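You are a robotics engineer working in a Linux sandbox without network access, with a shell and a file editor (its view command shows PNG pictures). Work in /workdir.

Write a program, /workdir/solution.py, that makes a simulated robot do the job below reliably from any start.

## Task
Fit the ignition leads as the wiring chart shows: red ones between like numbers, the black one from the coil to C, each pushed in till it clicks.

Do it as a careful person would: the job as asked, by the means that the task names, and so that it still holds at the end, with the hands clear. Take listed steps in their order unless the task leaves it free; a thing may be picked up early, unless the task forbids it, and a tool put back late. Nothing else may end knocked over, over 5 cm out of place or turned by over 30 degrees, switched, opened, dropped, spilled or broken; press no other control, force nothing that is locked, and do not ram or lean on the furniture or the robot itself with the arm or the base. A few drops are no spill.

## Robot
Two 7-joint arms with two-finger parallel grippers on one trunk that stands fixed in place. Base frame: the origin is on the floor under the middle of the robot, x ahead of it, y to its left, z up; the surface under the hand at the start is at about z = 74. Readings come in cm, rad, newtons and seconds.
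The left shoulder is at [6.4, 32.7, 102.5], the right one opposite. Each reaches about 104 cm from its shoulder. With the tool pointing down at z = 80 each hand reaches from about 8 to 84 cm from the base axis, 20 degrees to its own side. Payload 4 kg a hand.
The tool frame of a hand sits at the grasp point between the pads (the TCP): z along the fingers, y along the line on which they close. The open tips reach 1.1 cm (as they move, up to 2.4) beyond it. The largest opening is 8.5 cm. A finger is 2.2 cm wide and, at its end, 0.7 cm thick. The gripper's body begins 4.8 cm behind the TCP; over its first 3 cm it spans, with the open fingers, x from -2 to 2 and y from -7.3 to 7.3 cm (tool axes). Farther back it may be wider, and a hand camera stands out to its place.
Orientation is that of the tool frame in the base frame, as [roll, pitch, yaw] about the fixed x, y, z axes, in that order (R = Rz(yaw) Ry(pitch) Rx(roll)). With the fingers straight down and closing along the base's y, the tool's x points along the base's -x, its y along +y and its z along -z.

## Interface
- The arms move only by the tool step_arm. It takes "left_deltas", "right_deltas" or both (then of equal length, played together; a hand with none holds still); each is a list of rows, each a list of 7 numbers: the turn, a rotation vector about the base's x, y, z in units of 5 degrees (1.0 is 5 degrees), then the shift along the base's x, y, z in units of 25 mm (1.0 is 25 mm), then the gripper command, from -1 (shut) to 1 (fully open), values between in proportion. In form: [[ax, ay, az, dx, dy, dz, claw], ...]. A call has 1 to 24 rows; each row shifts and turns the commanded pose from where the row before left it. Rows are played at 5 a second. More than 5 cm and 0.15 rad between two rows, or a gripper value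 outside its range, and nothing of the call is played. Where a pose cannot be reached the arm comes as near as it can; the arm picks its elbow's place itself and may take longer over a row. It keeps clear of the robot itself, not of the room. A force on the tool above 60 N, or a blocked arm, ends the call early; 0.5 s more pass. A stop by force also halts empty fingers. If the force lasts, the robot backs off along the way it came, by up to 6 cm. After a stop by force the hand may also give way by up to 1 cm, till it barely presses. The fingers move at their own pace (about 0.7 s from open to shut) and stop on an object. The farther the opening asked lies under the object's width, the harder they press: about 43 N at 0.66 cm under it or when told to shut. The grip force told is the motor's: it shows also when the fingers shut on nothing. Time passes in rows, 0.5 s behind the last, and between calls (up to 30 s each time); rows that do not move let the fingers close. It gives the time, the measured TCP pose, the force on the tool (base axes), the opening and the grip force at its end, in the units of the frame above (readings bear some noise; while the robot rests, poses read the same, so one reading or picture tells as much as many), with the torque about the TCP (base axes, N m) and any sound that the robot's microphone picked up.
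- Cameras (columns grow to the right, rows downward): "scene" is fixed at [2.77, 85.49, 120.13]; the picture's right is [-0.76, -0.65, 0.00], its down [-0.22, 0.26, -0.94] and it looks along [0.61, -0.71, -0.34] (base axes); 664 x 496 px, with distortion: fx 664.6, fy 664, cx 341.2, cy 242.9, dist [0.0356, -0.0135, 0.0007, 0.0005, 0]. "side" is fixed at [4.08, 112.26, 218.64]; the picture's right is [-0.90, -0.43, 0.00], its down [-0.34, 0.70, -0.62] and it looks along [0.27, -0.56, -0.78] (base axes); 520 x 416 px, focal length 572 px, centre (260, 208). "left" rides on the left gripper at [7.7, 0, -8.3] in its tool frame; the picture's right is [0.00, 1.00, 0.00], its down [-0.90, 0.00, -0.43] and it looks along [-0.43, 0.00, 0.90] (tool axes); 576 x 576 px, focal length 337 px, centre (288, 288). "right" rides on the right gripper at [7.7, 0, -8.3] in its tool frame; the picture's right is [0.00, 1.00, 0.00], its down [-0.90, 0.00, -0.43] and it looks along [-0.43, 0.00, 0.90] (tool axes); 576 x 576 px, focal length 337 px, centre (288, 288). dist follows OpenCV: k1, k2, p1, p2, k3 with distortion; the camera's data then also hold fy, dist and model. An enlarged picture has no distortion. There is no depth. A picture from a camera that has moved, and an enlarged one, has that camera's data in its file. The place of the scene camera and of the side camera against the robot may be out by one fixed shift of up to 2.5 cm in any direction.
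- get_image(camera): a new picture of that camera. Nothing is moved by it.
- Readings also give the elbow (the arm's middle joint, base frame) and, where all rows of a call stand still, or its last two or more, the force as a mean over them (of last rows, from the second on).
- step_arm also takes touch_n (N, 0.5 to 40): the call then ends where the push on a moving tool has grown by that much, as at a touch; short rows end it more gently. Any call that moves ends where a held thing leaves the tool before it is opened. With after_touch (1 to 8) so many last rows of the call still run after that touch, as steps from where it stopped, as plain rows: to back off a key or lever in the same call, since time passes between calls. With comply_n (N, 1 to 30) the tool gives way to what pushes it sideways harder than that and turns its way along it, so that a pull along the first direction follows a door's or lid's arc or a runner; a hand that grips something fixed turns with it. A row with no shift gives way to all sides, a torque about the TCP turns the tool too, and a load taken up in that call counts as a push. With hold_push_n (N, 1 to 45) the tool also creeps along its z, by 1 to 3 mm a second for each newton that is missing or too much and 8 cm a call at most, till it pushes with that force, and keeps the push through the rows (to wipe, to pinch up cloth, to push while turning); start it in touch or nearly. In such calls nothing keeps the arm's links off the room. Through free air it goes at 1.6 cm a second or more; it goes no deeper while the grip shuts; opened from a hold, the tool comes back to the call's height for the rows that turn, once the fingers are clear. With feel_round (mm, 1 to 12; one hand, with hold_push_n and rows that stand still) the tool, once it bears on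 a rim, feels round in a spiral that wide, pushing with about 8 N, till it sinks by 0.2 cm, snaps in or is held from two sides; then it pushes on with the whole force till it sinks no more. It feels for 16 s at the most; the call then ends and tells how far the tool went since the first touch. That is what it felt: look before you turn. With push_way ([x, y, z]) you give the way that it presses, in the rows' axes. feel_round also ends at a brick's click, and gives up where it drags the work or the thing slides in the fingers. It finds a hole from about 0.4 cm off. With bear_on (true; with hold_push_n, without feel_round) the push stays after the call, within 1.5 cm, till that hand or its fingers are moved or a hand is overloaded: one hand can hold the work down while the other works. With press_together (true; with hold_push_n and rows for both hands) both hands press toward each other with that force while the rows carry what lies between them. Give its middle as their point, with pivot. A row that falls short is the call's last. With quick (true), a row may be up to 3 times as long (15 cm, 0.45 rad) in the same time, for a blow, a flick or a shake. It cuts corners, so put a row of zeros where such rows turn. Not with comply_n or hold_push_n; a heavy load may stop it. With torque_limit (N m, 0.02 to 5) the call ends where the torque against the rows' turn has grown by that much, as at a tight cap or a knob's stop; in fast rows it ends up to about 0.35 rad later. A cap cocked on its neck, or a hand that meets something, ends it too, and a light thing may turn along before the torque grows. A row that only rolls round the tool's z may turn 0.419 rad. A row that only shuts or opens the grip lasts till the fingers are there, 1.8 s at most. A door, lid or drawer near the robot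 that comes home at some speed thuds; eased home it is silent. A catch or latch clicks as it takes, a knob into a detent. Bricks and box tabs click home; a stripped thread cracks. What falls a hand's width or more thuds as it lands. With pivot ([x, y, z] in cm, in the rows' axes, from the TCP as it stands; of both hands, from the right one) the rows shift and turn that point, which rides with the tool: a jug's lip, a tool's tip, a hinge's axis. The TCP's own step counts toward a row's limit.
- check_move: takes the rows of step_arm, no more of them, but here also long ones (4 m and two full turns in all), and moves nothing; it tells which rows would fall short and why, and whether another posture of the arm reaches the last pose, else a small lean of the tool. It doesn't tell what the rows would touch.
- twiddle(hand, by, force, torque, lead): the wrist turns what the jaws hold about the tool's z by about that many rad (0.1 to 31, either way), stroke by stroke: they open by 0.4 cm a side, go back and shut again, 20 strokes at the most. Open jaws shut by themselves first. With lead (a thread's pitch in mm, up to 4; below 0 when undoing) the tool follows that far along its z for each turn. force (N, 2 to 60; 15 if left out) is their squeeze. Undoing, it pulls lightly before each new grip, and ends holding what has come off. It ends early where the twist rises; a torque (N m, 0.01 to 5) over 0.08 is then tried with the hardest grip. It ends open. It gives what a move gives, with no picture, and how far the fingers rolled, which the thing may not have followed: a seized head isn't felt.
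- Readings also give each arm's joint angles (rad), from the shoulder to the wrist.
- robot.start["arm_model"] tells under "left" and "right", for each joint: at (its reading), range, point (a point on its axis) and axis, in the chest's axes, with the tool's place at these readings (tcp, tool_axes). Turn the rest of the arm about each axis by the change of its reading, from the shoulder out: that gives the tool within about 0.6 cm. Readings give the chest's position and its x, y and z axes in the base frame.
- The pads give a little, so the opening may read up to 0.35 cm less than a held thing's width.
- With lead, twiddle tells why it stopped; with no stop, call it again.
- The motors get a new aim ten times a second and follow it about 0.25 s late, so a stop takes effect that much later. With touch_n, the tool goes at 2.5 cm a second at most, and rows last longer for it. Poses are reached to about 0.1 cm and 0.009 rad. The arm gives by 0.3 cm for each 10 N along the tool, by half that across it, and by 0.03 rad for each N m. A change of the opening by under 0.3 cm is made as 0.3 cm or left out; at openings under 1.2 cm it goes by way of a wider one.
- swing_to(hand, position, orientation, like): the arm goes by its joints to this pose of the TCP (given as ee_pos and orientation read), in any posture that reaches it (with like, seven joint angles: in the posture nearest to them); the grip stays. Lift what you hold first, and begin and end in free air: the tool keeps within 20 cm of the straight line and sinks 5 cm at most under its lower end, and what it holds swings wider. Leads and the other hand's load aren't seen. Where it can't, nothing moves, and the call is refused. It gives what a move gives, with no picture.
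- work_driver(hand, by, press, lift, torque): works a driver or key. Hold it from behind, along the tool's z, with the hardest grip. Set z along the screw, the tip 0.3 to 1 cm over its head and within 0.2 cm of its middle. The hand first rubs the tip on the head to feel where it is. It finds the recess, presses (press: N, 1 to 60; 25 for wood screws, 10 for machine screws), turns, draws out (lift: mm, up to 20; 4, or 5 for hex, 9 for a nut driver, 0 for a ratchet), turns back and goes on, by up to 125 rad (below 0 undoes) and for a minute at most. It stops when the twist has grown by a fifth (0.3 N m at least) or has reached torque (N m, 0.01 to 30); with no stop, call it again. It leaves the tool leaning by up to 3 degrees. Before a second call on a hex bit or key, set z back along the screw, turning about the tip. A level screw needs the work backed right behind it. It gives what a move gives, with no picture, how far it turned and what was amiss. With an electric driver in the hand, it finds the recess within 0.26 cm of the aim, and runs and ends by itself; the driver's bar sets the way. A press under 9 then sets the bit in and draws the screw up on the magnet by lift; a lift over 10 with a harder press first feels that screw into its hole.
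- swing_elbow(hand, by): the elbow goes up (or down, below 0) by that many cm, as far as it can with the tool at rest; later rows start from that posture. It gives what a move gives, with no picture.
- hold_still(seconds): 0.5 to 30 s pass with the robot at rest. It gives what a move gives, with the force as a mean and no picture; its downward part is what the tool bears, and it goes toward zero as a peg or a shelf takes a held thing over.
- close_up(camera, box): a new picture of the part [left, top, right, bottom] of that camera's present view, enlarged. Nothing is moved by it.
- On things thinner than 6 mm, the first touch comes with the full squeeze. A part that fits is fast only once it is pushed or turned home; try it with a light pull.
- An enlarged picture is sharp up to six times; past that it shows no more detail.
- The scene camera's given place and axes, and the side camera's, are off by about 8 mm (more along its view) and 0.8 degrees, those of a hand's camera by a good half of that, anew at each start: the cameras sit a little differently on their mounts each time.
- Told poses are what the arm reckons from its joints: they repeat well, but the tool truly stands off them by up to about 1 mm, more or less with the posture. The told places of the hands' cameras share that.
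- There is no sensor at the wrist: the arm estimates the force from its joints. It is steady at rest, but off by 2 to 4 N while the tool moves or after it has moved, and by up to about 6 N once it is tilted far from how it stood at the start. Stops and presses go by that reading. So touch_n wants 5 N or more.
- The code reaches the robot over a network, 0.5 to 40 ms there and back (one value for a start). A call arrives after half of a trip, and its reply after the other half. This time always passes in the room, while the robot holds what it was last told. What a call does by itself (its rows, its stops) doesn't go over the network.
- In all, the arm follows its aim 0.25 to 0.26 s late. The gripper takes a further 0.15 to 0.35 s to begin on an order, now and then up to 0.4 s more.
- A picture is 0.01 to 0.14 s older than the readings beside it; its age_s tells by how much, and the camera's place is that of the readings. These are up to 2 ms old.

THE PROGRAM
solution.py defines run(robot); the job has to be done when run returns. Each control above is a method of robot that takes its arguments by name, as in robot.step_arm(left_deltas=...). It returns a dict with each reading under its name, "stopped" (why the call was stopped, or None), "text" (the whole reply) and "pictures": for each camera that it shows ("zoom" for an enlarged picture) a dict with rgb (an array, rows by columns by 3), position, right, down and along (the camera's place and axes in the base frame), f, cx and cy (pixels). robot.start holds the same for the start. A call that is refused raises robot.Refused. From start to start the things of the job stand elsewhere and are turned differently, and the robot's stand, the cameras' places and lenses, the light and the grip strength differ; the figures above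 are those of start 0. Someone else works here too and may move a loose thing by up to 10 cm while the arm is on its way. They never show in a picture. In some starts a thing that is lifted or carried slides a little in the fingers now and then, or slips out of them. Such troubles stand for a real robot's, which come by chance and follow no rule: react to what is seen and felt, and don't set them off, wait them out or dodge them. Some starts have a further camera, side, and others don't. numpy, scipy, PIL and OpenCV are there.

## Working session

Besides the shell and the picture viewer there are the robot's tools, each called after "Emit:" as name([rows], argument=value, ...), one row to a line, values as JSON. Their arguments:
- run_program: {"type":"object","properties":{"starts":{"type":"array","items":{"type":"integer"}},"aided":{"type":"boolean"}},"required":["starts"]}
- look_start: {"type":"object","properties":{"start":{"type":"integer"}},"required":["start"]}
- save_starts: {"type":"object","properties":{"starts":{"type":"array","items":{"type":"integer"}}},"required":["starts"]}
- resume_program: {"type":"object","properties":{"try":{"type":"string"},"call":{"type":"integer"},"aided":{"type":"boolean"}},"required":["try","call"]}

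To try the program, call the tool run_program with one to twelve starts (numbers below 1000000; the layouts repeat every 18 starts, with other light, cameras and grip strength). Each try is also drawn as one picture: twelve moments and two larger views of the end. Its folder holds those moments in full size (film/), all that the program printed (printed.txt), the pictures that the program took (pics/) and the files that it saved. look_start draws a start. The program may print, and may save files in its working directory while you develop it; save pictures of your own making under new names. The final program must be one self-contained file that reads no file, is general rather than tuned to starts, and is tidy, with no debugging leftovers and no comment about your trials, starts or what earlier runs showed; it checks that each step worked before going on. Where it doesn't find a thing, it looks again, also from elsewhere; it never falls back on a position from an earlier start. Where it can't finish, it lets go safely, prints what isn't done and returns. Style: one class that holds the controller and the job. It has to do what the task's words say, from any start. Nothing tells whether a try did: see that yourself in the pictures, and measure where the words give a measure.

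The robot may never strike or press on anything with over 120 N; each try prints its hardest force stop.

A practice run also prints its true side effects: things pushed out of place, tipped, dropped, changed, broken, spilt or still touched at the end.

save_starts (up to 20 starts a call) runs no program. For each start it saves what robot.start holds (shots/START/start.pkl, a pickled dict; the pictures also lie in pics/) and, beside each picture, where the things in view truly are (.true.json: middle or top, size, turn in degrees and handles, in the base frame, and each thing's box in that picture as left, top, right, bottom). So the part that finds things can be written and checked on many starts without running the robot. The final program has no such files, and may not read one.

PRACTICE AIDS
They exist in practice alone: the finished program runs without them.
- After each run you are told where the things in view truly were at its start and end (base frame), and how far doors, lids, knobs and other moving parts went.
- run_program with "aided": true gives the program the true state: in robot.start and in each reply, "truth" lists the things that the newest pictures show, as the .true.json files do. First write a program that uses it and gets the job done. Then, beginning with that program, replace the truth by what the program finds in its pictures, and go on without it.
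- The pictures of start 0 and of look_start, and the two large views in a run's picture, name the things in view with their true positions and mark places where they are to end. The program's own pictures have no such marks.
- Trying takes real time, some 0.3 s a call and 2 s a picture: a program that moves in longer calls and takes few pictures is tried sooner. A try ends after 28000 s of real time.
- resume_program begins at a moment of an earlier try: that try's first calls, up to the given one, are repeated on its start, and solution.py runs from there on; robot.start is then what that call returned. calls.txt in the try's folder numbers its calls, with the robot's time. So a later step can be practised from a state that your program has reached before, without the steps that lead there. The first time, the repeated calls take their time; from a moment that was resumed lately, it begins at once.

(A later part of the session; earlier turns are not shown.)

```bash
cd /workdir && sed -n 520,1000p core.py
```

```text
        self.held = {}  # for each hand that holds a boot, that boot in the hand's frame
        self.wary = set()  # the hands that have reached down among fitted cables
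        self.clicked = False
        self.mount = {hand: np.zeros(6) for hand in HANDS}
        self.tint = {hand: np.ones(3, np.float32) for hand in HANDS}
        self.camera = {}
        self.origin, self.axes = None, np.eye(3)
        self.wiring = []
        self.seated = set()  # the sockets in which a boot has clicked
        self.firm = set()  # those in which it was pushed once more, as far as it goes
        self.proven = set()  # those in which it was seen to be home at the end
        self.leads = []
        self.fitted_paths = []
        self.stray = None  # a lead that is plugged into the wrong socket of the head
        self.unplugged = set()
        self.misses = []  # the places where a boot could not be taken
        self.cleared = 0  # how many boots were moved aside for the lead that comes next

    # ------------------------------------------------------------ arms

    def pose(self, hand):
        turn = Rotation.from_euler("xyz", self.state[hand + "_orientation"]).as_matrix()
        return np.array(self.state[hand + "_ee_pos"]), turn @ TOOL_TO_HAND

    def force(self, hand):
        return np.array(self.state[hand + "_contact_force"])

    def reaches(self, hand, point, margin=0.0):
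        return 24.5 + margin < norm(point[:2] - SHOULDER[hand]) < 70.5 - margin

    def row(self, hand, shift=(0, 0, 0), turn=(0, 0, 0)):
        return np.r_[np.degrees(turn) / 5, np.divide(shift, 2.5), 2 * self.opening[hand] / FULL_OPENING - 1].tolist()

    def rows(self, goals, stride):
        """The rows that take the hands straight to their goals, at most stride cm at a time."""
        ways = {}
        for hand, (position, frame) in goals.items():
            here, turned = self.pose(hand)
            ways[hand] = position - here, Rotation.from_matrix(frame @ turned.T).as_rotvec()
        count = 1 + int(max(max(norm(shift) / stride, norm(turn) / 0.12) for shift, turn in ways.values()))
        return {hand: [self.row(hand, shift / count, turn / count)] * count for hand, (shift, turn) in ways.items()}

    def play(self, rows, **options):
        """Plays the rows, and notes clicks and boots that have left the fingers."""
        for first in range(0, max(map(len, rows.values())), 24):
            deltas = {hand + "_deltas": own[first:first + 24] for hand, own in rows.items()}
            self.state = self.robot.step_arm(**deltas, **options)
            sounds = [line for line in self.state["text"].splitlines() if line.startswith("heard")]
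            self.clicked |= any("snap" in line or "click" in line for line in sounds)
            self.held = {hand: boot for hand, boot in self.held.items() if self.state[hand + "_width"] > 0.3}
            if self.state["stopped"] or "out of reach" in self.state["text"]:
                break

    def move_both(self, goals, stride=3.5, **options):
        """Moves the hands to their goals; tells whether they got there."""
        held = len(self.held)
        for _ in range(1 if options else 2):
            self.play(self.rows(goals, stride), **options)
            if all(norm(self.pose(hand)[0] - position) < 0.5 and abs(self.pose(hand)[1] - frame).max() < 0.06
                   for hand, (position, frame) in goals.items()):
                return True
            if self.state["stopped"] or len(self.held) < held or max(norm(self.force(hand)) for hand in goals) > 20:
                break
        return False

    def move(self, hand, position, frame=None, stride=3.5, **options):
        return self.move_both({hand: (position, self.pose(hand)[1] if frame is None else frame)}, stride, **options)

    def rise(self, hands, height, stride=3.5):
        """Raises those of the hands that are lower than this height over the sockets."""
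        goals = {}
        for hand in hands:
            position, frame = self.pose(hand)
            if position[2] < self.origin[2] + height - 0.5:
                goals[hand] = np.r_[position[:2], self.origin[2] + height], frame
        return not goals or self.move_both(goals, stride)

    def take_up_posture(self, hand):
        """Swings the arm into the posture in which it reaches the whole bench."""
        for x, y, height in ((42, 32, 36), (48, 40, 42), (38, 44, 36), (50, 28, 46)):
            with suppress(self.robot.Refused):
                self.state = self.robot.swing_to(hand=hand, position=[x, y * OUTWARD[hand], BENCH + height],
                                                 orientation=[np.pi, 0, np.pi], like=WORK_POSTURE)
                return
        raise RuntimeError(f"the {hand} arm found no way into its working posture")

    def set_opening(self, hand, width):
        self.opening[hand] = width
        self.play({hand: [self.row(hand)] * 3})

    def make_room(self, hand, point):
        """Takes the other hand out of the way of this one's work at the point."""
        other = OTHER[hand]
        position, frame = self.pose(other)
        missing = (HANDS_APART if other in self.held else 25) - (position[1] - point[1]) * OUTWARD[other]
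        if missing > 0.5:
            self.rise([other], CARRY_HEIGHT if other in self.held else 14)
            position = self.pose(other)[0] + [0, missing * OUTWARD[other], 0]
            self.move(other, position, frame if other in self.held else self.axes)

    # ------------------------------------------------------------ cameras

    def view_of(self, hand, picture):
        axes = Rotation.from_matrix(np.stack([picture[key] for key in ("right", "down", "along")], 1)).as_matrix()
        view = View(picture["rgb"] * self.tint[hand], np.array(picture["position"]), axes, picture["f"],
                    np.array([picture["cx"], picture["cy"]]) - 0.5)
        return remounted(view, self.mount[hand])

    def look(self, hand, box):
        return self.view_of(hand, self.robot.close_up(camera=hand, box=box)["pictures"]["zoom"])

    def look_wide(self, hand):
        """The camera's whole view, at twice its usual detail."""
        tiles = [[self.look(hand, [u, v, u + 288, v + 288]) for u in (0, 288)] for v in (0, 288)]
        return tiles[0][0]._replace(rgb=np.vstack([np.hstack([tile.rgb for tile in row]) for row in tiles]))

    def look_at(self, hand, point, radius):
        """An enlarged view of what lies within radius of the point."""
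        position, frame = self.pose(hand)
        camera, point = remounted(self.camera[hand], self.mount[hand]), (point - position) @ frame
        size = int(np.clip(2 * radius * camera.f / ((point - camera.eye) @ camera.axes[:, 2]), 64, 576))
        left, top = np.clip(project(camera, point) - size / 2, 0, 576 - size).astype(int).tolist()
        return self.look(hand, [left, top, left + size, top + size])

    def balanced(self, hand, view):
        """Sets the camera's colours by the bench's wood, and gives the view in them."""
        bench = self.origin + grid(np.arange(-26, -2), np.arange(-55, 25), [-SOCKET_HEIGHT]) @ self.axes.T
        gain = WOOD_RGB / np.nanmedian(sample(view.rgb, project(view, bench), np.nan), 0)
        self.tint[hand] = self.tint[hand] * gain
        return view._replace(rgb=view.rgb * gain)

    # ------------------------------------------------------------ finding the board

    def at_board(self, x, y, z=0.0):
        return self.origin + self.axes @ [x, y, z]

    def in_board(self, points):
        return (points - self.origin) @ self.axes

    def rest_level(self):
        """The height of the axis of a boot that lies on the bench."""
        return self.origin[2] - SOCKET_HEIGHT + BOOT_RADIUS

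    def find_board(self):
        """Takes up the working posture, calibrates the hand cameras and finds the board roughly."""
        for hand in HANDS:
            self.take_up_posture(hand)
        pictures = {hand: [] for hand in HANDS}
        for places in (((42, 32), (54, 16), (48, 24)), ((58, 36), (36, 14))):
            for x, y in places:
                self.move_both({hand: (np.array([x, y * OUTWARD[hand], BENCH + 36]), np.eye(3)) for hand in HANDS})
                for hand in HANDS:
                    pictures[hand].append(self.robot.get_image(camera=hand)["pictures"][hand])
            for hand in HANDS:
                self.mount[hand] = np.zeros(6)
                views = [self.view_of(hand, picture) for picture in pictures[hand]]
                blend = views[-1]._replace(rgb=np.mean([view.rgb for view in views], 0))
                self.camera[hand] = seen_from(blend, *self.pose(hand))
                self.mount[hand] = mount_error(seen_from(self.camera[hand], np.zeros(3), TOOL_TO_HAND))
            green = np.concatenate([green_points(self.view_of(hand, picture))
                                    for hand in HANDS for picture in pictures[hand]])
            if len(green) > 500:
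                self.axes = min((frame_along(heading(yaw)) for yaw in np.radians(np.arange(-40, 40.1, 0.5))),
                                key=lambda axes: np.ptp(np.percentile(green @ axes[:, 0], [0.3, 99.7])))
                low, high = np.percentile(green @ self.axes, [0.3, 99.7], axis=0)
                by_right, by_left = low[1] - BOARD_RIGHT, high[1] - BOARD_LEFT
                if abs(by_right - by_left) < 3:
                    self.origin = self.axes @ [low[0], (by_right + by_left) / 2, BENCH + SOCKET_HEIGHT]
                    return
        raise RuntimeError("the engine board was not found")

    def measure_sockets(self):
        """Places the board exactly from its sockets' mouths, and reads their labels."""
        sights, labels = [], {}
        for count, (back, height) in enumerate(((12, 28), (5.5, 14), (8.5, 20)), 1):
            groups = {"left": DISTRIBUTOR, "right": HEAD}
            middles = {hand: np.mean([socket.y for socket in group]) for hand, group in groups.items()}
            self.move_both({hand: (self.at_board(-back, y, height), self.axes) for hand, y in middles.items()})
            for hand, group in groups.items():
                view = self.look_at(hand, self.at_board(0, middles[hand]), 4 + group[0].y - middles[hand])
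                for socket in group:
                    hole, clarity = find_hole(view, self.at_board(0, socket.y), self.axes[:, 1],
                                              socket.shape.hole_radius, (1.3, 2.2))
                    if clarity > 0.7:
                        sights.append((hand, self.pose(hand), socket, unit(hole - view.eye) @ view.axes))
                        labels[socket] = label_of(view, hole, self.axes, socket.part)
            if count > 1 and len(labels) == len(DISTRIBUTOR + HEAD) and self.read_labels(labels):
                self.fit_board(sights)
                return
        raise RuntimeError("the sockets and their labels could not be made out")

    def fit_board(self, sights):
        """Fits the board's pose to the rays to its sockets, with each camera's turn about the pads."""
        pivot = np.array([1.1, 0, -1.1])
        cameras = {hand: remounted(self.camera[hand], self.mount[hand]) for hand in HANDS}

        def turned(guess):
            turns = dict(zip(HANDS, Rotation.from_rotvec(guess[4:].reshape(2, 3)).as_matrix()))
            return {hand: (pivot + turn @ (cameras[hand].eye - pivot), turn @ cameras[hand].axes)
                    for hand, turn in turns.items()}

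        def residuals(guess):
            mounts, side = turned(guess), heading(guess[3] + np.pi / 2)
            misses = [unit((guess[:3] + socket.y * side - position) @ frame - mounts[hand][0]) @ mounts[hand][1] - ray
                      for hand, (position, frame), socket, ray in sights]
            return np.r_[soften(np.ravel(misses) / 0.003), guess[4:] / 0.006,
                         3 * soften((guess[2] - BENCH - SOCKET_HEIGHT) / 0.1)]

        best = least_squares(residuals, np.r_[self.origin, yaw_of(self.axes[:, 0]), np.zeros(6)],
                             x_scale=[1] * 3 + [0.03] * 7).x
        self.origin, self.axes = best[:3], frame_along(heading(best[3]))
        for hand, (eye, axes) in turned(best).items():
            told = self.camera[hand]
            self.mount[hand] = np.r_[(eye - told.eye) @ told.axes, Rotation.from_matrix(told.axes.T @ axes).as_rotvec()]

    def read_labels(self, labels):
        """Pairs the sockets with like labels; the distributor's odd one is C. Tells if that is clear."""
        match = np.array([[label_match(labels[tower], labels[plug]) for plug in HEAD] for tower in DISTRIBUTOR])
        towers, plugs = linear_sum_assignment(-match)
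        if match[towers, plugs].min() < 0.7:
            return False
        self.wiring = [(DISTRIBUTOR[i], HEAD[j]) for i, j in zip(towers, plugs)]
        self.wiring += [(COIL, tower) for i, tower in enumerate(DISTRIBUTOR) if i not in towers]
        return True

    # ------------------------------------------------------------ finding the leads

    def colour_for(self, socket):
        return BLACK if any(COIL in pair and socket in pair for pair in self.wiring) else RED

    def plugged(self, socket):
        """A boot as it sits in the socket."""
        return Boot(socket.shape, self.colour_for(socket), self.at_board(0, socket.y), self.axes[:, 0])

    def plug_points(self, sockets):
        """Points along what stands out of these sockets when their boots are in."""
        boots = [self.plugged(socket) for socket in sockets]
        return np.reshape([np.linspace(tail_of(boot), boot.at, 8) for boot in boots], (-1, 3))

    def loop_between(self, pair):
        """About where a lead runs once it is in these sockets."""
        start, end = (tail_of(self.plugged(socket)) for socket in pair)
        angle = np.linspace(0, np.pi, 120)[:, None]
        bulge = (20 - norm(start - end)) / 24
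        loops = [(start + end) / 2 + (start - end) / 2 * np.cos(angle) * (1 + bulge * np.sin(angle) ** 2)
                 - depth * np.sin(angle) * self.axes[:, 0] for depth in np.arange(6, 20, 0.25)]
        length = CABLE_LENGTH[self.colour_for(pair[0])]
        return min(loops, key=lambda loop: abs(norm(np.diff(loop, axis=0)).sum() + 0.6 - length))

    def survey(self, vantage):
        """Looks over the bench: which boots are still seated, and where the unfinished leads lie."""
        back, side, spread = ((17, -16, 17), (12, -4, 22), (23, -28, 20), (20, -8, 13), (10, -30, 14))[vantage % 5]
        for hand in list(self.wary):
            self.come_free(hand)
        self.rise(HANDS, 13)
        self.opening = dict.fromkeys(HANDS, PICK_OPENING)
        goals = {hand: self.at_board(-back, side + spread * OUTWARD[hand], 34) for hand in HANDS}
        self.move_both({hand: (np.maximum(goal, [32, -np.inf, 0]), self.axes) for hand, goal in goals.items()}, 4.5)
        views = [self.balanced(hand, self.look_wide(hand)) for hand in HANDS]
        rubber = [materials(view)[BLACK] for view in views]
        self.seated = {socket for socket in self.seated
                       if any(sample(dark, project(view, self.plug_points([socket])[1:5])).mean() > 0.4
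                              for view, dark in zip(views, rubber))}
        boots = self.loose_boots(views)
        self.leads = [lead for colour in (BLACK, RED) for lead in self.pair_up(views, boots, colour)]
        if vantage >= 2:
            self.add_hidden(views, boots)
        self.follow_fitted(views, boots)

    def loose_boots(self, views):
        """The boots that lie on the bench, the clearest first."""
        engine = self.origin + grid([0.5, BOARD_DEPTH], [BOARD_RIGHT + 1, BOARD_LEFT - 1], [-4, 3]) @ self.axes.T
        gripper = np.r_[grid([-1.2, 1.2], [-2.9, 2.9], [-2.3]), grid([-1.5, 1.5], [-7, 7], [4])]
        found = []
        for hand, view in zip(HANDS, views):
            position, frame = self.pose(hand)
            solids = [engine, position + gripper @ frame.T]
            solids += [(self.plug_points([socket])[:, None] + circle(8)).reshape(-1, 3) for socket in self.seated]
            free = np.ones(view.rgb.shape[:2], np.float32)
            for solid in solids:
                cv2.fillConvexPoly(free, cv2.convexHull(project(view, solid).astype(np.int32)), 0)
            found += spot_boots(view, self.rest_level(), lambda points: (sample(free, project(view, points)) > 0.5)
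                                & (abs(self.in_board(points)[:, 0] + 9) < 27))
        return [boot for score, boot in distinct(found) if score > 0.22]

    def pair_up(self, views, boots, colour):
        """The unfinished leads of one colour, found by following their cables from boot to boot."""
        pairs = [pair for pair in self.unfinished() if self.colour_for(pair[0]) == colour]
        boots = [boot for boot in boots if boot.colour == colour]
        if colour == BLACK:
            wanted = sum(socket not in self.seated for pair in pairs for socket in pair)
            boots = sorted(boots[:wanted], key=lambda boot: -self.in_board(boot.at)[1])
        ends = [], []
        for i, side in enumerate(ends):
            for pair in pairs:
                fitting = [k for k, boot in enumerate(boots) if boot.shape == pair[i].shape]
                if pair[i] in self.seated:
                    side.append((self.plugged(pair[i]), pair))
                elif fitting:
                    side.append((boots.pop(fitting[0]), None))
        if not all(ends):
            return []

        costs, options = np.full((len(ends[0]), len(ends[1])), 200.0), {}
        for i, (start, start_pair) in enumerate(ends[0]):
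            cables = follow(views, start, [end for end, _ in ends[1]], 2.5 if start_pair else 1.8)
            for j, ((end, end_pair), cable) in enumerate(zip(ends[1], cables)):
                if cable.path is None or start_pair and end_pair or cable.cost > 30 and len(pairs) > 1:
                    continue
                options[i, j] = cable, [start, end], start_pair or end_pair
                known = any(norm(start.at - lead.boots[0].at) + norm(end.at - lead.boots[1].at) < 2.5
                            for lead in self.leads)
                costs[i, j] = cable.cost + (0 if known else min(strain(start, end), 9))
        return [lead_along(views, *options[match]) for match in zip(*linear_sum_assignment(costs)) if match in options]

    def add_hidden(self, views, loose):
        """Adds the leads that show only one of their boots, by following their cables from that one."""
        starts = [(self.plugged(socket), pair) for pair in self.unfinished() for socket in self.seated & set(pair)]
        for boot, pair in starts + [(boot, None) for boot in loose]:
            known = [each for lead in self.leads for each in lead.boots]
            pairs = [each for each in self.unfinished() if self.colour_for(each[0]) == boot.colour]
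            if (sum(each.colour == boot.colour for each in known) >= 2 * len(pairs)
                    or any(norm(each.at - boot.at) < 1 for each in known)):
                continue
            cable = follow(views, boot, known + [self.plugged(socket) for socket in self.seated])[-1]
            if cable.cost < 20:
                hidden = int(pair[0] in self.seated if pair else boot.shape == SHORT)
                shape, way = pairs[0][hidden].shape, unit(cable.path[-1] - cable.path[-9])
                at = np.r_[cable.path[-1, :2], self.rest_level()] + shape.body * way
                order = slice(None, None, 1 if hidden else -1)
                self.leads.append(lead_along(views, cable._replace(path=cable.path[order]),
                                             [boot, Boot(shape, boot.colour, at, way)][order], pair))

    def follow_fitted(self, views, loose):
        """Notes where the finished leads run, and checks that each joins its two sockets."""
        self.fitted_paths, self.stray = [], None
        for pair in filter(self.seated.issuperset, self.wiring):
            boots = [self.plugged(socket) for socket in pair]
            cable = follow(views, boots[0], boots[1:], 3)[0]
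            self.fitted_paths.append(in_space(views, cable, boots) if cable.cost < 20 else self.loop_between(pair))
            if cable.cost > 12 and COIL not in pair and pair[1] not in self.unplugged:
                self.stray = self.stray or self.stray_lead(views, pair, loose)

    def stray_lead(self, views, pair, loose):
        """The lead in the pair's head socket, if both of the pair's boots clearly lead elsewhere."""
        boots = loose + [self.plugged(socket) for socket in self.seated - set(pair)]
        for here, there in (pair, pair[::-1]):
            partners = [boot for boot in boots if boot.colour == RED and boot.shape == there.shape]
            clear = [(cable, boot) for cable, boot in zip(follow(views, self.plugged(here), partners), partners)
                     if cable.cost < 7]
            if not clear:
                return None
        cable, partner = min(clear, key=lambda item: item[0].cost)
        return lead_along(views, cable._replace(path=cable.path[::-1]), [partner, self.plugged(pair[1])], pair)

    # ------------------------------------------------------------ planning

    def obstacles(self, lead, coming=()):
        """Points of the other leads, and of seated boots and the engine, once the coming pairs are wired."""
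        others = [other for other in self.leads if other is not lead]
        paths = [points_of(other) for other in others] + self.fitted_paths
        paths += [spine_of(boot) + flank * np.cross(UP, boot.way)
                  for other in others for boot in other.boots for flank in (-0.6, 0.6)]
        paths += [self.loop_between(pair) for pair in coming]
        engine = grid(np.arange(1, BOARD_DEPTH, 2), np.linspace(BOARD_RIGHT, BOARD_LEFT, 30), [0])
        return (np.concatenate(paths + [np.empty((0, 3))]),
                np.r_[self.plug_points(self.seated.union(*coming)), self.origin + engine @ self.axes.T])

    def plan(self):
        """The leads in order, with their sockets: upper ones first, and so that none covers another."""
        leads, pairs = self.leads, self.unfinished()
        under = np.array([[10 * lies_under(lead, other) for other in leads] for lead in leads])
        urgency = [3 if lead.sockets else 0.2 * (lead.boots[0].colour == BLACK) for lead in leads]
        cover, travel, fits = np.zeros((3, len(pairs), len(leads)))
        for k, pair in enumerate(pairs):
            loop, plugs = self.loop_between(pair), self.plug_points(pair)
            for i, lead in enumerate(leads):
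                cover[k, i] = (3 * sum(crowding(waist_of(boot), boot.way, loop, plugs) for boot in lead.boots)
                               + (clearance(loop, lead.path) < 0.6))
                travel[k, i] = sum(norm(boot.at - self.plugged(socket).at) ** 2 / 2000
                                   for boot, socket in zip(lead.boots, pair))
                fits[k, i] = (lead.boots[0].colour == self.colour_for(pair[0])
                              and lead.sockets == (pair if self.seated & set(pair) else None))

        def cost(steps):
            return (sum(travel[k, i] + turn * urgency[i] for turn, (i, k) in enumerate(steps))
                    + sum(under[i, j] + cover[k, j] for (i, k), (j, _) in combinations(steps, 2)))

        shares = [share for share in permutations(range(len(pairs)), len(leads))
                  if fits[share, range(len(leads))].all()]
        best = min((steps for share in shares for steps in permutations(enumerate(share))), key=cost, default=[])
        return [(leads[i], pairs[k]) for i, k in best]

    def free_spot(self, lead, end, near, hands, coming=()):
        """A place near a point to lay one end of the lead where the hands can take it, and its cost."""
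        cables, fixtures = self.obstacles(lead, coming)
        loose = np.concatenate([np.empty((0, 3))] + [points_of(other) for other in self.leads if other is not lead])
        boot, partner, bend = lead.boots[end], lead.boots[1 - end], lead.path[-60 if end else 60]
        bridges = [path for path in self.fitted_paths if clearance(path, lead.path) < 0.6]
        best, lowest = boot, np.inf
        for x, y in grid(np.arange(-22, -4, 1.0), np.arange(-62, 34, 1.0)):
            at = self.at_board(x, y, BOOT_RADIUS - SOCKET_HEIGHT)
            aside = (at - partner.at) @ self.axes[:, 1] * (-1 if end else 1)
            span = norm(at - partner.at) - 0.65 * CABLE_LENGTH[boot.colour]
            effort = norm((at - near)[:2]) + 2 * (max(0, 7 - aside) + max(0, span) + max(0, -16 - x))
            if effort < lowest and all(self.reaches(hand, at, 2.5) for hand in hands):
                effort += 15 * sum(clearance(np.linspace(boot.at, at), path) < 0.6 for path in bridges)
                for yaw in (0, -0.4, 0.4, -0.8, 0.8):
                    spot = boot._replace(at=at, way=self.axes @ heading(yaw))
                    leg = np.r_[spine_of(spot), np.linspace(tail_of(spot), bend, 20)[:14]]
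                    cost = (effort + 2 * norm(spot.way - boot.way) + abs(yaw)
                            + 4 * max(0, 3.3 - clearance(spine_of(spot), cables))
                            + 10 * (clearance(leg, loose) < 0.6)
                            + 20 * crowding(waist_of(spot), spot.way, cables, fixtures))
                    if cost < lowest:
                        best, lowest = spot, cost
        return best, lowest

    # ------------------------------------------------------------ handling boots

    def grip_pose(self, boot):
        """The hand's pose round a lying boot; one that points backward is taken the other way round."""
        way = boot.way if boot.way[0] > -0.2 else -boot.way
        pitch = np.arcsin(way[2])
        frame = frame_along(heading(yaw_of(way), np.clip(pitch - np.clip(pitch, -0.12, 0.08), -0.35, 0.3)))
        return waist_of(boot) + GRIP_ABOVE * frame[:, 2], frame

    def inspect(self, hand, boot):
        """The boot as two close views show it, or None if it is no longer about there."""
        views, sightings = [], []
        for offset in ([-1, 5 * OUTWARD[hand], 13], [0, 0, 9]):
            position, frame = self.grip_pose(boot)
            self.move(hand, position + frame @ offset, frame)
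            view = self.look_at(hand, boot.at - boot.way, 7.5)
            alike = [(score - 0.15 * norm(seen.at - boot.at), seen)
                     for score, seen in spot_boots(view, boot.at[2], lambda points: norm(points - boot.at) < 6)
                     if seen[:2] == boot[:2] and seen.way @ boot.way > 0.6 and norm(seen.at - boot.at) < 3.5]
            views.append(view)
            if alike:
                boot = max(alike, key=lambda item: item[0])[1]
                sightings.append((view.eye, unit(boot.at - view.eye)))
        if not sightings:
            return None

        lying, quality = fit_boot(views, boot, [1, 1, 0.015, 0.3, 0.02])
        if len(sightings) == 2:
            planes = [(eye, np.eye(3) - np.outer(ray, ray)) for eye, ray in sightings]
            at = np.linalg.solve(sum(plane for _, plane in planes), sum(plane @ eye for eye, plane in planes))
            if quality < 0.8 and -1 < at[2] - boot.at[2] < 6:
                fits = [fit_boot(views, boot._replace(at=start, way=way), [1, 1, 1, 0.3, 0.3])
                        for start in (at, boot.at + UP) for way in heading(yaw_of(boot.way), [-0.4, 0, 0.4])]
                raised, better = max(fits, key=lambda fit: fit[1])
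                if better > quality + 0.1 and waist_of(raised)[2] > boot.at[2] + 0.3:
                    lying, quality = raised, better
        return lying if quality > 0.3 else None

    def mind_cables(self, hand, point):
        """Notes if the hand is about to reach down near a cable that is fast at both ends."""
        if any(clearance(point[None], path) < 6 for path in self.fitted_paths):
            self.wary.add(hand)

    def come_over(self, hand, position, frame, obstacles):
        """Brings the fingers to just over a grasp; from the side, if a cable has to be eased away."""
        offsets = np.concatenate([radius * circle(12) for radius in (0, 1.5, 3, 4.5)])
        neighbour = self.pose(OTHER[hand])[0]
        offset = min(offsets, key=lambda each: crowding(position + each, frame[:, 0], *obstacles) + 0.12 * norm(each)
                     + ramp(norm((position + each - neighbour)[:2]), 14.5, 13))
        above = position + HOVER * UP
        if not self.move(hand, above + offset + 5.5 * UP, frame):
            return False
        self.mind_cables(hand, position)
        for goal in (above + offset, above)[:1 + offset.any()]:
            self.move(hand, goal, frame, 1.5, touch_n=12)
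        return norm(self.pose(hand)[0] - above) < 0.5

    def straddle(self, hand, position, frame, obstacles):
        """Lowers the fingers round a boot; where other leads are in their way, slides them in along it."""
        def cost(start):
            return crowding(start, frame[:, 0], *obstacles) + 0.12 * norm(start - position)

        starts = [position + along * heading(yaw_of(frame[:, 0])) for along in (-5, -3.5, -2, 2, 3.5, 5)]
```

```bash
cd /workdir && sed -n 1000,1480p core.py
```

```text
        starts = [position + along * heading(yaw_of(frame[:, 0])) for along in (-5, -3.5, -2, 2, 3.5, 5)]
        starts = [position] + [start for start in starts if self.in_board(start)[0] < -3]
        for start in sorted(starts, key=cost)[:3]:
            if norm((start - self.pose(hand)[0])[:2]) > 1.2:
                self.move(hand, np.r_[self.pose(hand)[0][:2], position[2] + HOVER], frame)
                self.move(hand, start + HOVER * UP, frame, 1.5, touch_n=12)
            self.move(hand, start, frame, 0.5, touch_n=9)
            if norm(self.pose(hand)[0] - start) < 0.5:
                if start is not position:
                    self.move(hand, position, frame, 0.5, touch_n=12)
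                return norm(self.pose(hand)[0] - position) < 0.7
        return False

    def cover_of(self, hand, cables):
        """How far ahead of the grasp a cable first crosses the held boot, or None.

        A cable that hides the backs of the pads runs behind the fingers, and only seems to cross it.
        """
        boot = self.held[hand]
        position, frame = self.pose(hand)
        view = seen_from(self.look_at(hand, position + frame @ waist_of(boot), 7), position, frame)
        red = materials(view)[RED]
        front = np.linspace(waist_of(boot), tip_of(boot) - 0.4 * boot.way, 16)
        pads = [grid([-1.1], [side], np.arange(-2.2, 1.5, 0.1)) for side in (-1.1, 1.1)]
        if not all(sample(red, project(view, pad)).max() > 0.9 for pad in pads):
            cables = np.r_[cables, position + front[sample(red, project(view, front)) > 0.9] @ frame.T]
        along, across, _ = ((cables - position) @ frame_along(heading(yaw_of(frame @ boot.way)))).T
        return min(along[(abs(across) < 1) & (along > -0.5) & (along < abs(tip_of(boot)[0]) + 1)], default=None)

    def draw_clear(self, hand, cables):
        """Draws the held boot back along the bench from under other cables; tells whether it is free."""
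        boot = self.held[hand]
        for _ in range(2):
            cover = self.cover_of(hand, cables)
            if cover is None:
                return True
            position, frame = self.pose(hand)
            way = heading(yaw_of(frame @ boot.way))
            goal = position - (abs(tip_of(boot)[0]) + 1.2 - cover) * way + 0.2 * UP
            if not self.move(hand, goal, frame, 1, touch_n=10):
                self.move(hand, self.pose(hand)[0] + 0.8 * way, frame, 0.4)
            if hand not in self.held:
                return False
            cables = np.empty((0, 3))
        return self.cover_of(hand, cables) is None

    def grasp(self, hand, boot, obstacles):
        """Takes a boot that lies on the bench; tells whether the hand holds it."""
        boot = self.inspect(hand, boot)
        if boot is None or not self.come_over(hand, *self.grip_pose(boot), obstacles):
            return False
        boot, quality = fit_boot([self.look_at(hand, boot.at - boot.way, 5)], boot, [1, 1, 0.01, 0.3, 0.01])
        return quality > 0.3 and self.straddle(hand, *self.grip_pose(boot), obstacles) and self.clamp(hand, boot)

    def clamp(self, hand, boot):
        """Shuts the fingers on the boot between them; tells whether they hold it."""
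        opening = self.opening[hand]
        self.set_opening(hand, 0)
        if not 1.2 < self.state[hand + "_width"] < 2.1:
            self.set_opening(hand, opening)
            return False
        position, frame = self.pose(hand)
        self.held[hand] = boot._replace(at=(boot.at - position) @ frame * [1, 0, 1],
                                        way=unit(boot.way @ frame * [1, 0, 1]))
        return True

    def pick(self, hand, lead, end):
        """Takes one end of the lead; tells whether the hand holds it."""
        self.opening[hand] = PICK_OPENING
        self.rise([hand], 11)
        obstacles = self.obstacles(lead)
        if self.grasp(hand, lead.boots[end], obstacles) and self.draw_clear(hand, obstacles[0]):
            return True
        self.misses.append(lead.boots[end].at)
        self.let_go(hand, PICK_OPENING, waist_of(lead.boots[end]))
        return False

    def tow(self, lead, end, attempt):
        """Draws an end that can't be taken out into the open, by the nearest free piece of its cable."""
        boot, path = lead.boots[end], lead.path[::-1 if end else 1]
        cables, fixtures = self.obstacles(lead)
        ways = unit(path[:-6] - path[6:])

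        def cost(i):
            others = np.r_[cables, path[i + 35:]]
            return 4 * crowding(path[i], ways[i - 3], others, fixtures) + abs(i - 10 - 6 * attempt) / 30

        i = min(range(10, len(path) // 2, 2), key=cost)
        hand = min(HANDS, key=lambda each: abs(norm(path[i, :2] - SHOULDER[each]) - 50))
        frame = self.grip_pose(boot._replace(way=heading(yaw_of(ways[i - 3]))))[1]
        position = np.r_[path[i, :2], max(self.rest_level() + GRIP_ABOVE - 0.15, path[i, 2] + 0.8)]
        goal = self.in_board(position + unit((path[i] - boot.at) * [1, 1, 0]) * np.clip(i / 5, 4, 9))
        goal[0] = max(goal[0], -24)
        self.opening[hand] = PICK_OPENING
        self.make_room(hand, position)
        self.move(hand, position + 13 * UP, frame)
        if self.come_over(hand, position, frame, (cables, fixtures)):
            self.move(hand, position, frame, 0.5, touch_n=8)
            self.set_opening(hand, 0)
            if 0.25 < self.state[hand + "_width"] < 0.9:
                self.mind_cables(hand, self.at_board(*goal))
                self.move(hand, position + 0.5 * UP)
                self.move(hand, self.at_board(*goal) + 0.5 * UP, frame, 1, touch_n=7)
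        self.let_go(hand, PICK_OPENING, position)

    def let_go(self, hand, opening, came_from=None):
        """Opens the fingers and takes the hand up, first easing off toward where it came from."""
        self.held.pop(hand, None)
        self.set_opening(hand, opening)
        position, frame = self.pose(hand)
        position = position + 3 * frame[:, 2]
        self.move(hand, position, stride=1)
        if hand in self.wary:
            if came_from is not None:
                self.move(hand, position + np.clip(came_from - position, -3, 3) * [1, 1, 0], stride=1, touch_n=12)
            self.come_free(hand)
        self.rise([hand], 11)

    def come_free(self, hand):
        """Takes the hand up from among fitted cables. One that clings to a pad drops off as they open."""
        x, y, z = self.in_board(self.pose(hand)[0])
        for spot in (x, x, min(x + 6, -1), x - 4):
            self.move(hand, self.at_board(spot, y, max(z, 5.5)), stride=1, touch_n=15)
            self.set_opening(hand, FULL_OPENING if self.opening[hand] < FULL_OPENING else RELEASE_OPENING)
            if self.move(hand, self.at_board(spot, y, 17), stride=1, touch_n=10):
                break
        self.wary.discard(hand)

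    def carry(self, goals, height=CARRY_HEIGHT):
        """Lifts held boots and takes them level to these places, round the ends of the board."""
        self.rise(goals, height, 1.5)
        corners = {}
        for hand in goals:
            position, frame = self.pose(hand)
            ahead = self.in_board(position)[0] + 6
            if ahead > 2:
                corners[hand] = position - ahead * self.axes[:, 0], frame
        level = {hand: (np.r_[position[:2], self.pose(hand)[0][2]], frame) for hand, (position, frame) in goals.items()}
        for leg in (corners, level):
            if leg and self.held.keys() >= goals.keys():
                self.move_both(leg, 2)

    def lay_down(self, hand, lead, spot):
        """Lays the held boot at the spot, turned as near to its way as the wrist allows."""
        here, turned = self.pose(hand)
        position, frame = self.grip_pose(spot)
        if self.held[hand].way[0] < 0:
            frame = frame_along(heading(1.6 if turned[1, 0] > 0 else -1.6))
        gap = clearance(np.linspace(here, position), np.concatenate(self.obstacles(lead)))
        self.make_room(hand, position)
        self.mind_cables(hand, position)
        self.carry({hand: (position, frame)}, CARRY_HEIGHT if gap < 2.5 else 0)
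        if hand in self.held:
            self.move(hand, np.r_[self.pose(hand)[0][:2], position[2] + 0.05], stride=1, touch_n=12)
        self.let_go(hand, LAY_OPENING)

    def check_grip(self, hand, view):
        """Measures how the boot sits in the fingers; tells whether it can be pushed in like that."""
        view = seen_from(view, *self.pose(hand))
        boot = self.held[hand]

        def visible(points):
            return (abs(points[:, 1]) < 0.68) | (points[:, 0] < -1.5)

        best, quality = fit_boot([view], boot, [0.3, 0.03, 0.06, 0.01, 0.1], visible)
        if quality < 0.7:
            shade = cv2.GaussianBlur(np.log(view.rgb + 30), (0, 0), 1.5)
            shifts = grid(np.arange(-1.5, 1.5, 0.08), [0], np.arange(-0.8, 0.9, 0.16))
            starts = []
            for pitch in np.radians(np.arange(-30, 31, 5)):
                way = heading(0, pitch)
                turned = boot._replace(at=GRIP_BEHIND[boot.shape] * way - GRIP_ABOVE * UP, way=way)
                points, normals = outline(view, turned)
                points = placed(turned, points)
                pixels, normals = project(view, points[visible(points)] + shifts[:, None]), normals[visible(points)]
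                steps = norm(sample(shade, pixels + 4 * normals) - sample(shade, pixels - 4 * normals))
                scores = np.minimum(steps, 0.5).mean(1)
                starts.append((scores.max(), turned._replace(at=turned.at + shifts[np.argmax(scores)])))
            slid = fit_boot([view], max(starts, key=lambda start: start[0])[1], [1, 0.03, 1, 0.01, 0.5], visible)
            if slid[1] > quality + 0.05:
                best, quality = slid
        self.held[hand] = best
        return quality > 0.4 and -0.4 < best.way[2] < 0.17 and 0.9 < best.at[0] < best.shape.body - 0.6 \
            and best.at[2] - best.at[0] * best.way[2] > -2.25

    def aim(self, hand, tip):
        """The hand's pose that has the held boot's tip at this point, pointing into the board."""
        boot = self.held[hand]
        pitch = np.arcsin(boot.way[2])
        frame = self.axes @ frame_along(heading(0, np.clip(pitch, -0.025, 0.025) - pitch))
        return tip - frame @ tip_of(boot), frame

    def line_up(self, hand, socket):
        """Brings the held boot in front of the socket; gives the mouth as seen from there, or None."""
        ahead, hole = self.axes[:, 0], self.at_board(0, socket.y)
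        for _ in range(3):
            position, frame = self.aim(hand, hole - 2 * ahead)
            if not self.move(hand, position, frame, 1, touch_n=15) or hand not in self.held:
                return None
            view = self.look_at(hand, position + frame @ [0.9, 0, -GRIP_ABOVE], 4.8)
            if not self.check_grip(hand, view):
                return None
            wanted, turned = self.aim(hand, hole - 2 * ahead)
            if norm(wanted - position) < 0.5 and abs(turned - frame).max() < 0.05:
                seen, clarity = find_hole(view, hole, self.axes[:, 1], socket.shape.hole_radius, (0.6, 0.8))
                if clarity < 0.6:
                    return hole
                ray = unit(seen - view.eye)
                return view.eye + ray * ((hole - view.eye) @ ray)
        return None

    def push(self, hand, hole):
        """Pushes the boot in, giving way to side forces, till it clicks; tells whether it did."""
        ahead, boot = self.axes[:, 0], self.held[hand]
        start, resting = self.pose(hand)[0], self.force(hand)
        ordered = np.zeros(3)
        self.clicked = False
        for _ in range(30):
            position, frame = self.pose(hand)
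            depth = (position + frame @ tip_of(boot) - hole) @ ahead
            force = self.force(hand) - resting
            limit = HARDEST_PUSH if depth > 0.55 else 24
            if self.clicked or hand not in self.held or -force @ ahead > limit or (position - hole) @ ahead > -1.0:
                break
            aside = np.clip(ordered @ self.axes + 0.012 * force @ self.axes, -0.4, 0.4) - ordered @ self.axes
            step = self.axes @ [0.25, aside[1], aside[2]]
            self.play({hand: [self.row(hand, step)]})
            ordered += step
            if self.state["stopped"]:
                return self.clicked
        self.play({hand: [self.row(hand, (self.pose(hand)[0] - start - ordered) / 2)] * 2})
        return self.clicked

    def plug(self, hand, socket):
        """Puts the held boot into the socket and lets go; tells whether it is seated."""
        ahead = self.axes[:, 0]
        if hand not in self.held:
            return False
        self.make_room(hand, self.at_board(0, socket.y))
        self.carry({hand: self.aim(hand, self.at_board(-2, socket.y))})
        for correction in (0, 0.22, -0.22):
            hole = self.line_up(hand, socket) if hand in self.held else None
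            if hole is None:
                break
            for gap in (0.7, 0.2):
                if hand in self.held:
                    self.move(hand, *self.aim(hand, hole - gap * ahead + correction * UP), 0.5)
            if hand in self.held and self.push(hand, hole):
                self.seated.add(socket)
                self.let_go(hand, RELEASE_OPENING)
                return True
            if hand in self.held:
                self.move(hand, self.pose(hand)[0] - 2.2 * ahead, stride=0.4)
            if hand not in self.held:
                self.let_go(hand, RELEASE_OPENING)
                self.check_seat(hand, socket, self.boot_in(hand, socket))
                return socket in self.seated
        self.rise([hand], CARRY_HEIGHT, 1.5)
        return False

    # ------------------------------------------------------------ boots that are in sockets

    def boot_in(self, hand, socket):
        """The boot in this socket as a close view from above shows it, or None."""
        self.make_room(hand, self.at_board(0, socket.y))
        self.move(hand, self.at_board(-1.7, socket.y, 11), self.axes)
        seated = self.plugged(socket)
        view = self.look_at(hand, waist_of(seated) - seated.way, 5)
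        fits = []
        for offset in grid(-np.arange(0, socket.shape.nose, 0.4), [-0.28, 0, 0.28], [0]):
            boot = seated._replace(at=seated.at + self.axes @ offset)
            fits.append(fit_boot([view], boot, [1, 0.1, 0.02, 0.05, 0.02],
                                 lambda points: (points - tail_of(boot)) @ boot.way < 1.6))
        boot, quality = max(fits, key=lambda fit: fit[1])
        return boot if quality > 0.6 else None

    def take_from(self, hand, socket, boot):
        """Takes hold of a boot that sits in the socket; tells whether the hand has it."""
        position = waist_of(boot) + GRIP_ABOVE * UP
        self.opening[hand] = RELEASE_OPENING if socket in DISTRIBUTOR else PICK_OPENING
        self.move(hand, position + 5 * UP, self.axes, 1.5)
        return self.move(hand, position, self.axes, 0.5, touch_n=12) and self.clamp(hand, boot)

    def check_seat(self, hand, socket, boot, flush=0.0):
        """Tells whether the boot seen in the socket is home; one that stands out or is hidden is pushed in."""
        allowed = 0.35 if socket in self.firm else 0.16
        home, clicked = boot is not None and flush - self.in_board(boot.at)[0] < allowed, False
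        if not home and (boot or socket in self.seated):
            if self.take_from(hand, socket, boot or self.plugged(socket)):
                clicked = self.push(hand, self.at_board(0, socket.y))
                home = boot is None and not clicked
                self.firm.add(socket)
            self.let_go(hand, RELEASE_OPENING)
        if home or clicked:
            self.seated.add(socket)
        return home

    def check_seats(self):
        """Looks closely at all the boots, and judges each one's depth against its neighbours'."""
        self.proven = set()
        for hand in HANDS:
            boots = {socket: self.boot_in(hand, socket) for socket in SOCKETS if self.hand_for(socket) == hand}
            depths = [self.in_board(boot.at)[0] for boot in boots.values() if boot]
            flush = np.clip(np.median(depths + [0]), -0.15, 0.15)
            self.proven |= {socket for socket, boot in boots.items() if self.check_seat(hand, socket, boot, flush)}

    def unplug(self, lead):
        """Pulls the lead's long boot off the head and lays it on the bench."""
        socket = lead.sockets[1]
        hand = self.hand_for(socket)
        self.unplugged.add(socket)
        if self.take_from(hand, socket, self.boot_in(hand, socket) or lead.boots[1]):
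            self.move(hand, self.pose(hand)[0] - 5 * self.axes[:, 0], stride=0.25)
        if hand in self.held and self.in_board(self.pose(hand)[0])[0] < -5:
            self.seated.discard(socket)
            self.lay_down(hand, lead, self.free_spot(lead, 1, self.pose(hand)[0], [hand], [lead.sockets])[0])
        else:
            self.let_go(hand, PICK_OPENING)

    # ------------------------------------------------------------ the job

    def hand_for(self, socket):
        hand = "right" if socket.part == "head" else "left"
        return hand if self.reaches(hand, self.at_board(-1.5, socket.y), -1.5) else OTHER[hand]

    def shift(self, lead, end, spot):
        """Lays one end of the lead at another spot."""
        points = lead.boots[end].at, spot.at
        hand = min(HANDS, key=lambda each: max(abs(norm(point[:2] - SHOULDER[each]) - 48) for point in points))
        self.make_room(hand, points[0])
        if self.pick(hand, lead, end):
            self.lay_down(hand, lead, spot)

    def unhook(self, lead):
        """Where another lead lies across this one, lifts an end off a crossing; tells if it did."""
        options = []
        for other in self.leads:
            if lies_under(lead, other) > 0.6:
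                for point, under in crossings(lead, other):
                    upper = other if under > 0.5 else lead
                    i = np.argmin(norm(upper.path - point))
                    options += [(length, upper, end) for end, length in enumerate((i, len(upper.path) - i))
                                if not upper.sockets or upper.sockets[end] not in self.seated]
        if not options or self.cleared >= 3:
            return False
        _, upper, end = min(options, key=lambda option: option[0])
        self.cleared += 1
        self.shift(upper, end, self.free_spot(upper, end, upper.boots[end].at, [])[0])
        return True

    def clear_way(self, plan):
        """Moves a boot from where the next lead will run, if there is need and room; tells if it did."""
        pair = plan[0][1]
        for turn, (lead, sockets) in enumerate(plan[1:], 1):
            for end, boot in enumerate(lead.boots):
                before = crowding(waist_of(boot), boot.way, *self.obstacles(lead))
                threat = crowding(waist_of(boot), boot.way, self.loop_between(pair), self.plug_points(pair))
                if sockets[end] not in self.seated and self.cleared < 3 and before < 0.7 < threat:
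                    spot, cost = self.free_spot(lead, end, boot.at, [self.hand_for(sockets[end])],
                                                [coming for _, coming in plan[:turn]])
                    if cost < 10:
                        self.cleared += 1
                        self.shift(lead, end, spot)
                        return True
        return False

    def bring_out(self, lead, pair):
        """Moves a loose end that its hand can't take as it lies; tells whether there was one."""
        for end, (boot, socket) in enumerate(zip(lead.boots, pair)):
            if socket in self.seated:
                continue
            hand = self.hand_for(socket)
            misses = sum(norm(place - boot.at) < 2 for place in self.misses)
            if (misses + (crowding(waist_of(boot), boot.way, *self.obstacles(lead)) > 1.7)) % 2:
                self.misses.append(boot.at)
                self.tow(lead, end, misses)
                return True
            if boot.way[0] < -0.1 or not self.reaches(hand, waist_of(boot)):
                hands = [hand] if self.reaches(hand, waist_of(boot)) else HANDS
                self.shift(lead, end, self.free_spot(lead, end, boot.at, hands)[0])
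                return True
        return False

    def take_both(self, lead):
        """Takes a boot in each hand; the first draws its end aside to make room for the second."""
        ease = [crowding(waist_of(boot), boot.way, *self.obstacles(lead)) + 0.3 * boot.way[1] * OUTWARD[hand]
                for hand, boot in zip(HANDS, lead.boots)]
        end = int(np.argmax(ease))
        first, second = HANDS[end], HANDS[1 - end]
        self.make_room(first, lead.boots[end].at)
        if not self.pick(first, lead, end):
            return
        position, frame = self.pose(first)
        x, y, _ = (position - waist_of(lead.boots[1 - end])) @ self.axes
        missing = np.sqrt(max(HANDS_APART ** 2 - x ** 2, 14 ** 2)) - y * OUTWARD[first]
        if missing > 0:
            self.rise([first], 4.5, 1.2)
            back = np.clip(self.in_board(position)[0] + 6, 0, 2)
            self.move(first, self.pose(first)[0] + self.axes @ [-back, missing * OUTWARD[first], 0], frame, 1.5)
        if first in self.held:
            self.pick(second, lead, 1 - end)

    def fit(self, lead, pair):
        """Plugs both ends of the lead where each hand can take one, else one end."""
        ends = [end for end in (0, 1) if pair[end] not in self.seated]
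        hands = tuple(self.hand_for(socket) for socket in pair)
        if len(ends) == 2 and hands == HANDS and (lead.boots[0].at - lead.boots[1].at) @ self.axes[:, 1] > 2:
            self.take_both(lead)
            ready = len(self.held) == 2
            if ready:
                middle, half = (pair[0].y + pair[1].y) / 2, max(pair[0].y - pair[1].y, HANDS_APART) / 2
                goals = {hand: self.aim(hand, self.at_board(-2, middle + half * OUTWARD[hand])) for hand in HANDS}
                self.carry(goals)
                arrived = all(norm((self.pose(hand)[0] - goals[hand][0])[:2]) < 6 for hand in self.held)
                ready = len(self.held) == 2 or arrived
        else:
            end = max(ends, key=lambda each: norm(self.plugged(pair[each]).at - lead.boots[1 - each].at))
            self.make_room(hands[end], lead.boots[end].at)
            ends, ready = [end], self.pick(hands[end], lead, end)

        for end in ends:
            if ready and self.plug(hands[end], pair[end]):
                lead.boots[end] = self.plugged(pair[end])
                self.cleared = 0
        for end in ends:
            if hands[end] in self.held:
                self.lay_down(hands[end], lead, self.free_spot(lead, end, lead.boots[end].at, [hands[end]])[0])

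    def unfinished(self):
        return [pair for pair in self.wiring if not self.seated.issuperset(pair)]

    def advance(self, vantage):
        """Looks over the bench and takes the next step; tells whether it saw enough for one."""
        self.survey(vantage)
        if self.stray:
            self.unplug(self.stray)
        elif not self.unfinished():
            self.check_seats()
        else:
            plan = self.plan() if len(self.leads) == len(self.unfinished()) or self.leads and vantage >= 2 else []
            if not plan:
                return False
            lead, pair = plan[0]
            if not (self.unhook(lead) or self.bring_out(lead, pair) or self.clear_way(plan)):
                self.fit(lead, pair)
        return True

    def withdraw(self):
        """Sets down whatever is still held, and takes the hands clear."""
        for hand in list(self.held):
            self.move(hand, np.r_[self.pose(hand)[0][:2], self.rest_level() + GRIP_ABOVE], stride=1, touch_n=8)
            self.let_go(hand, PICK_OPENING)
        if self.origin is not None:
            self.rise(HANDS, 22)

    def run(self):
        fruitless = 0
        for _ in range(50):
            try:
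                if not self.wiring:
                    self.find_board()
                    self.measure_sockets()
                fruitless = 0 if self.advance(fruitless) else fruitless + 1
            except (RuntimeError, ValueError, self.robot.Refused) as trouble:
                print("Starting the step anew:", trouble)
                self.withdraw()
                fruitless += 1
            if self.proven.issuperset(SOCKETS) or fruitless > 11:
                break
        self.withdraw()
        for socket in SOCKETS:
            if socket not in (self.proven or self.seated):
                print(f"Not done: no boot is home in the {socket.part} socket at y = {socket.y:+.0f} cm on the board.")


def run(robot):
    LeadFitter(robot).run()
```

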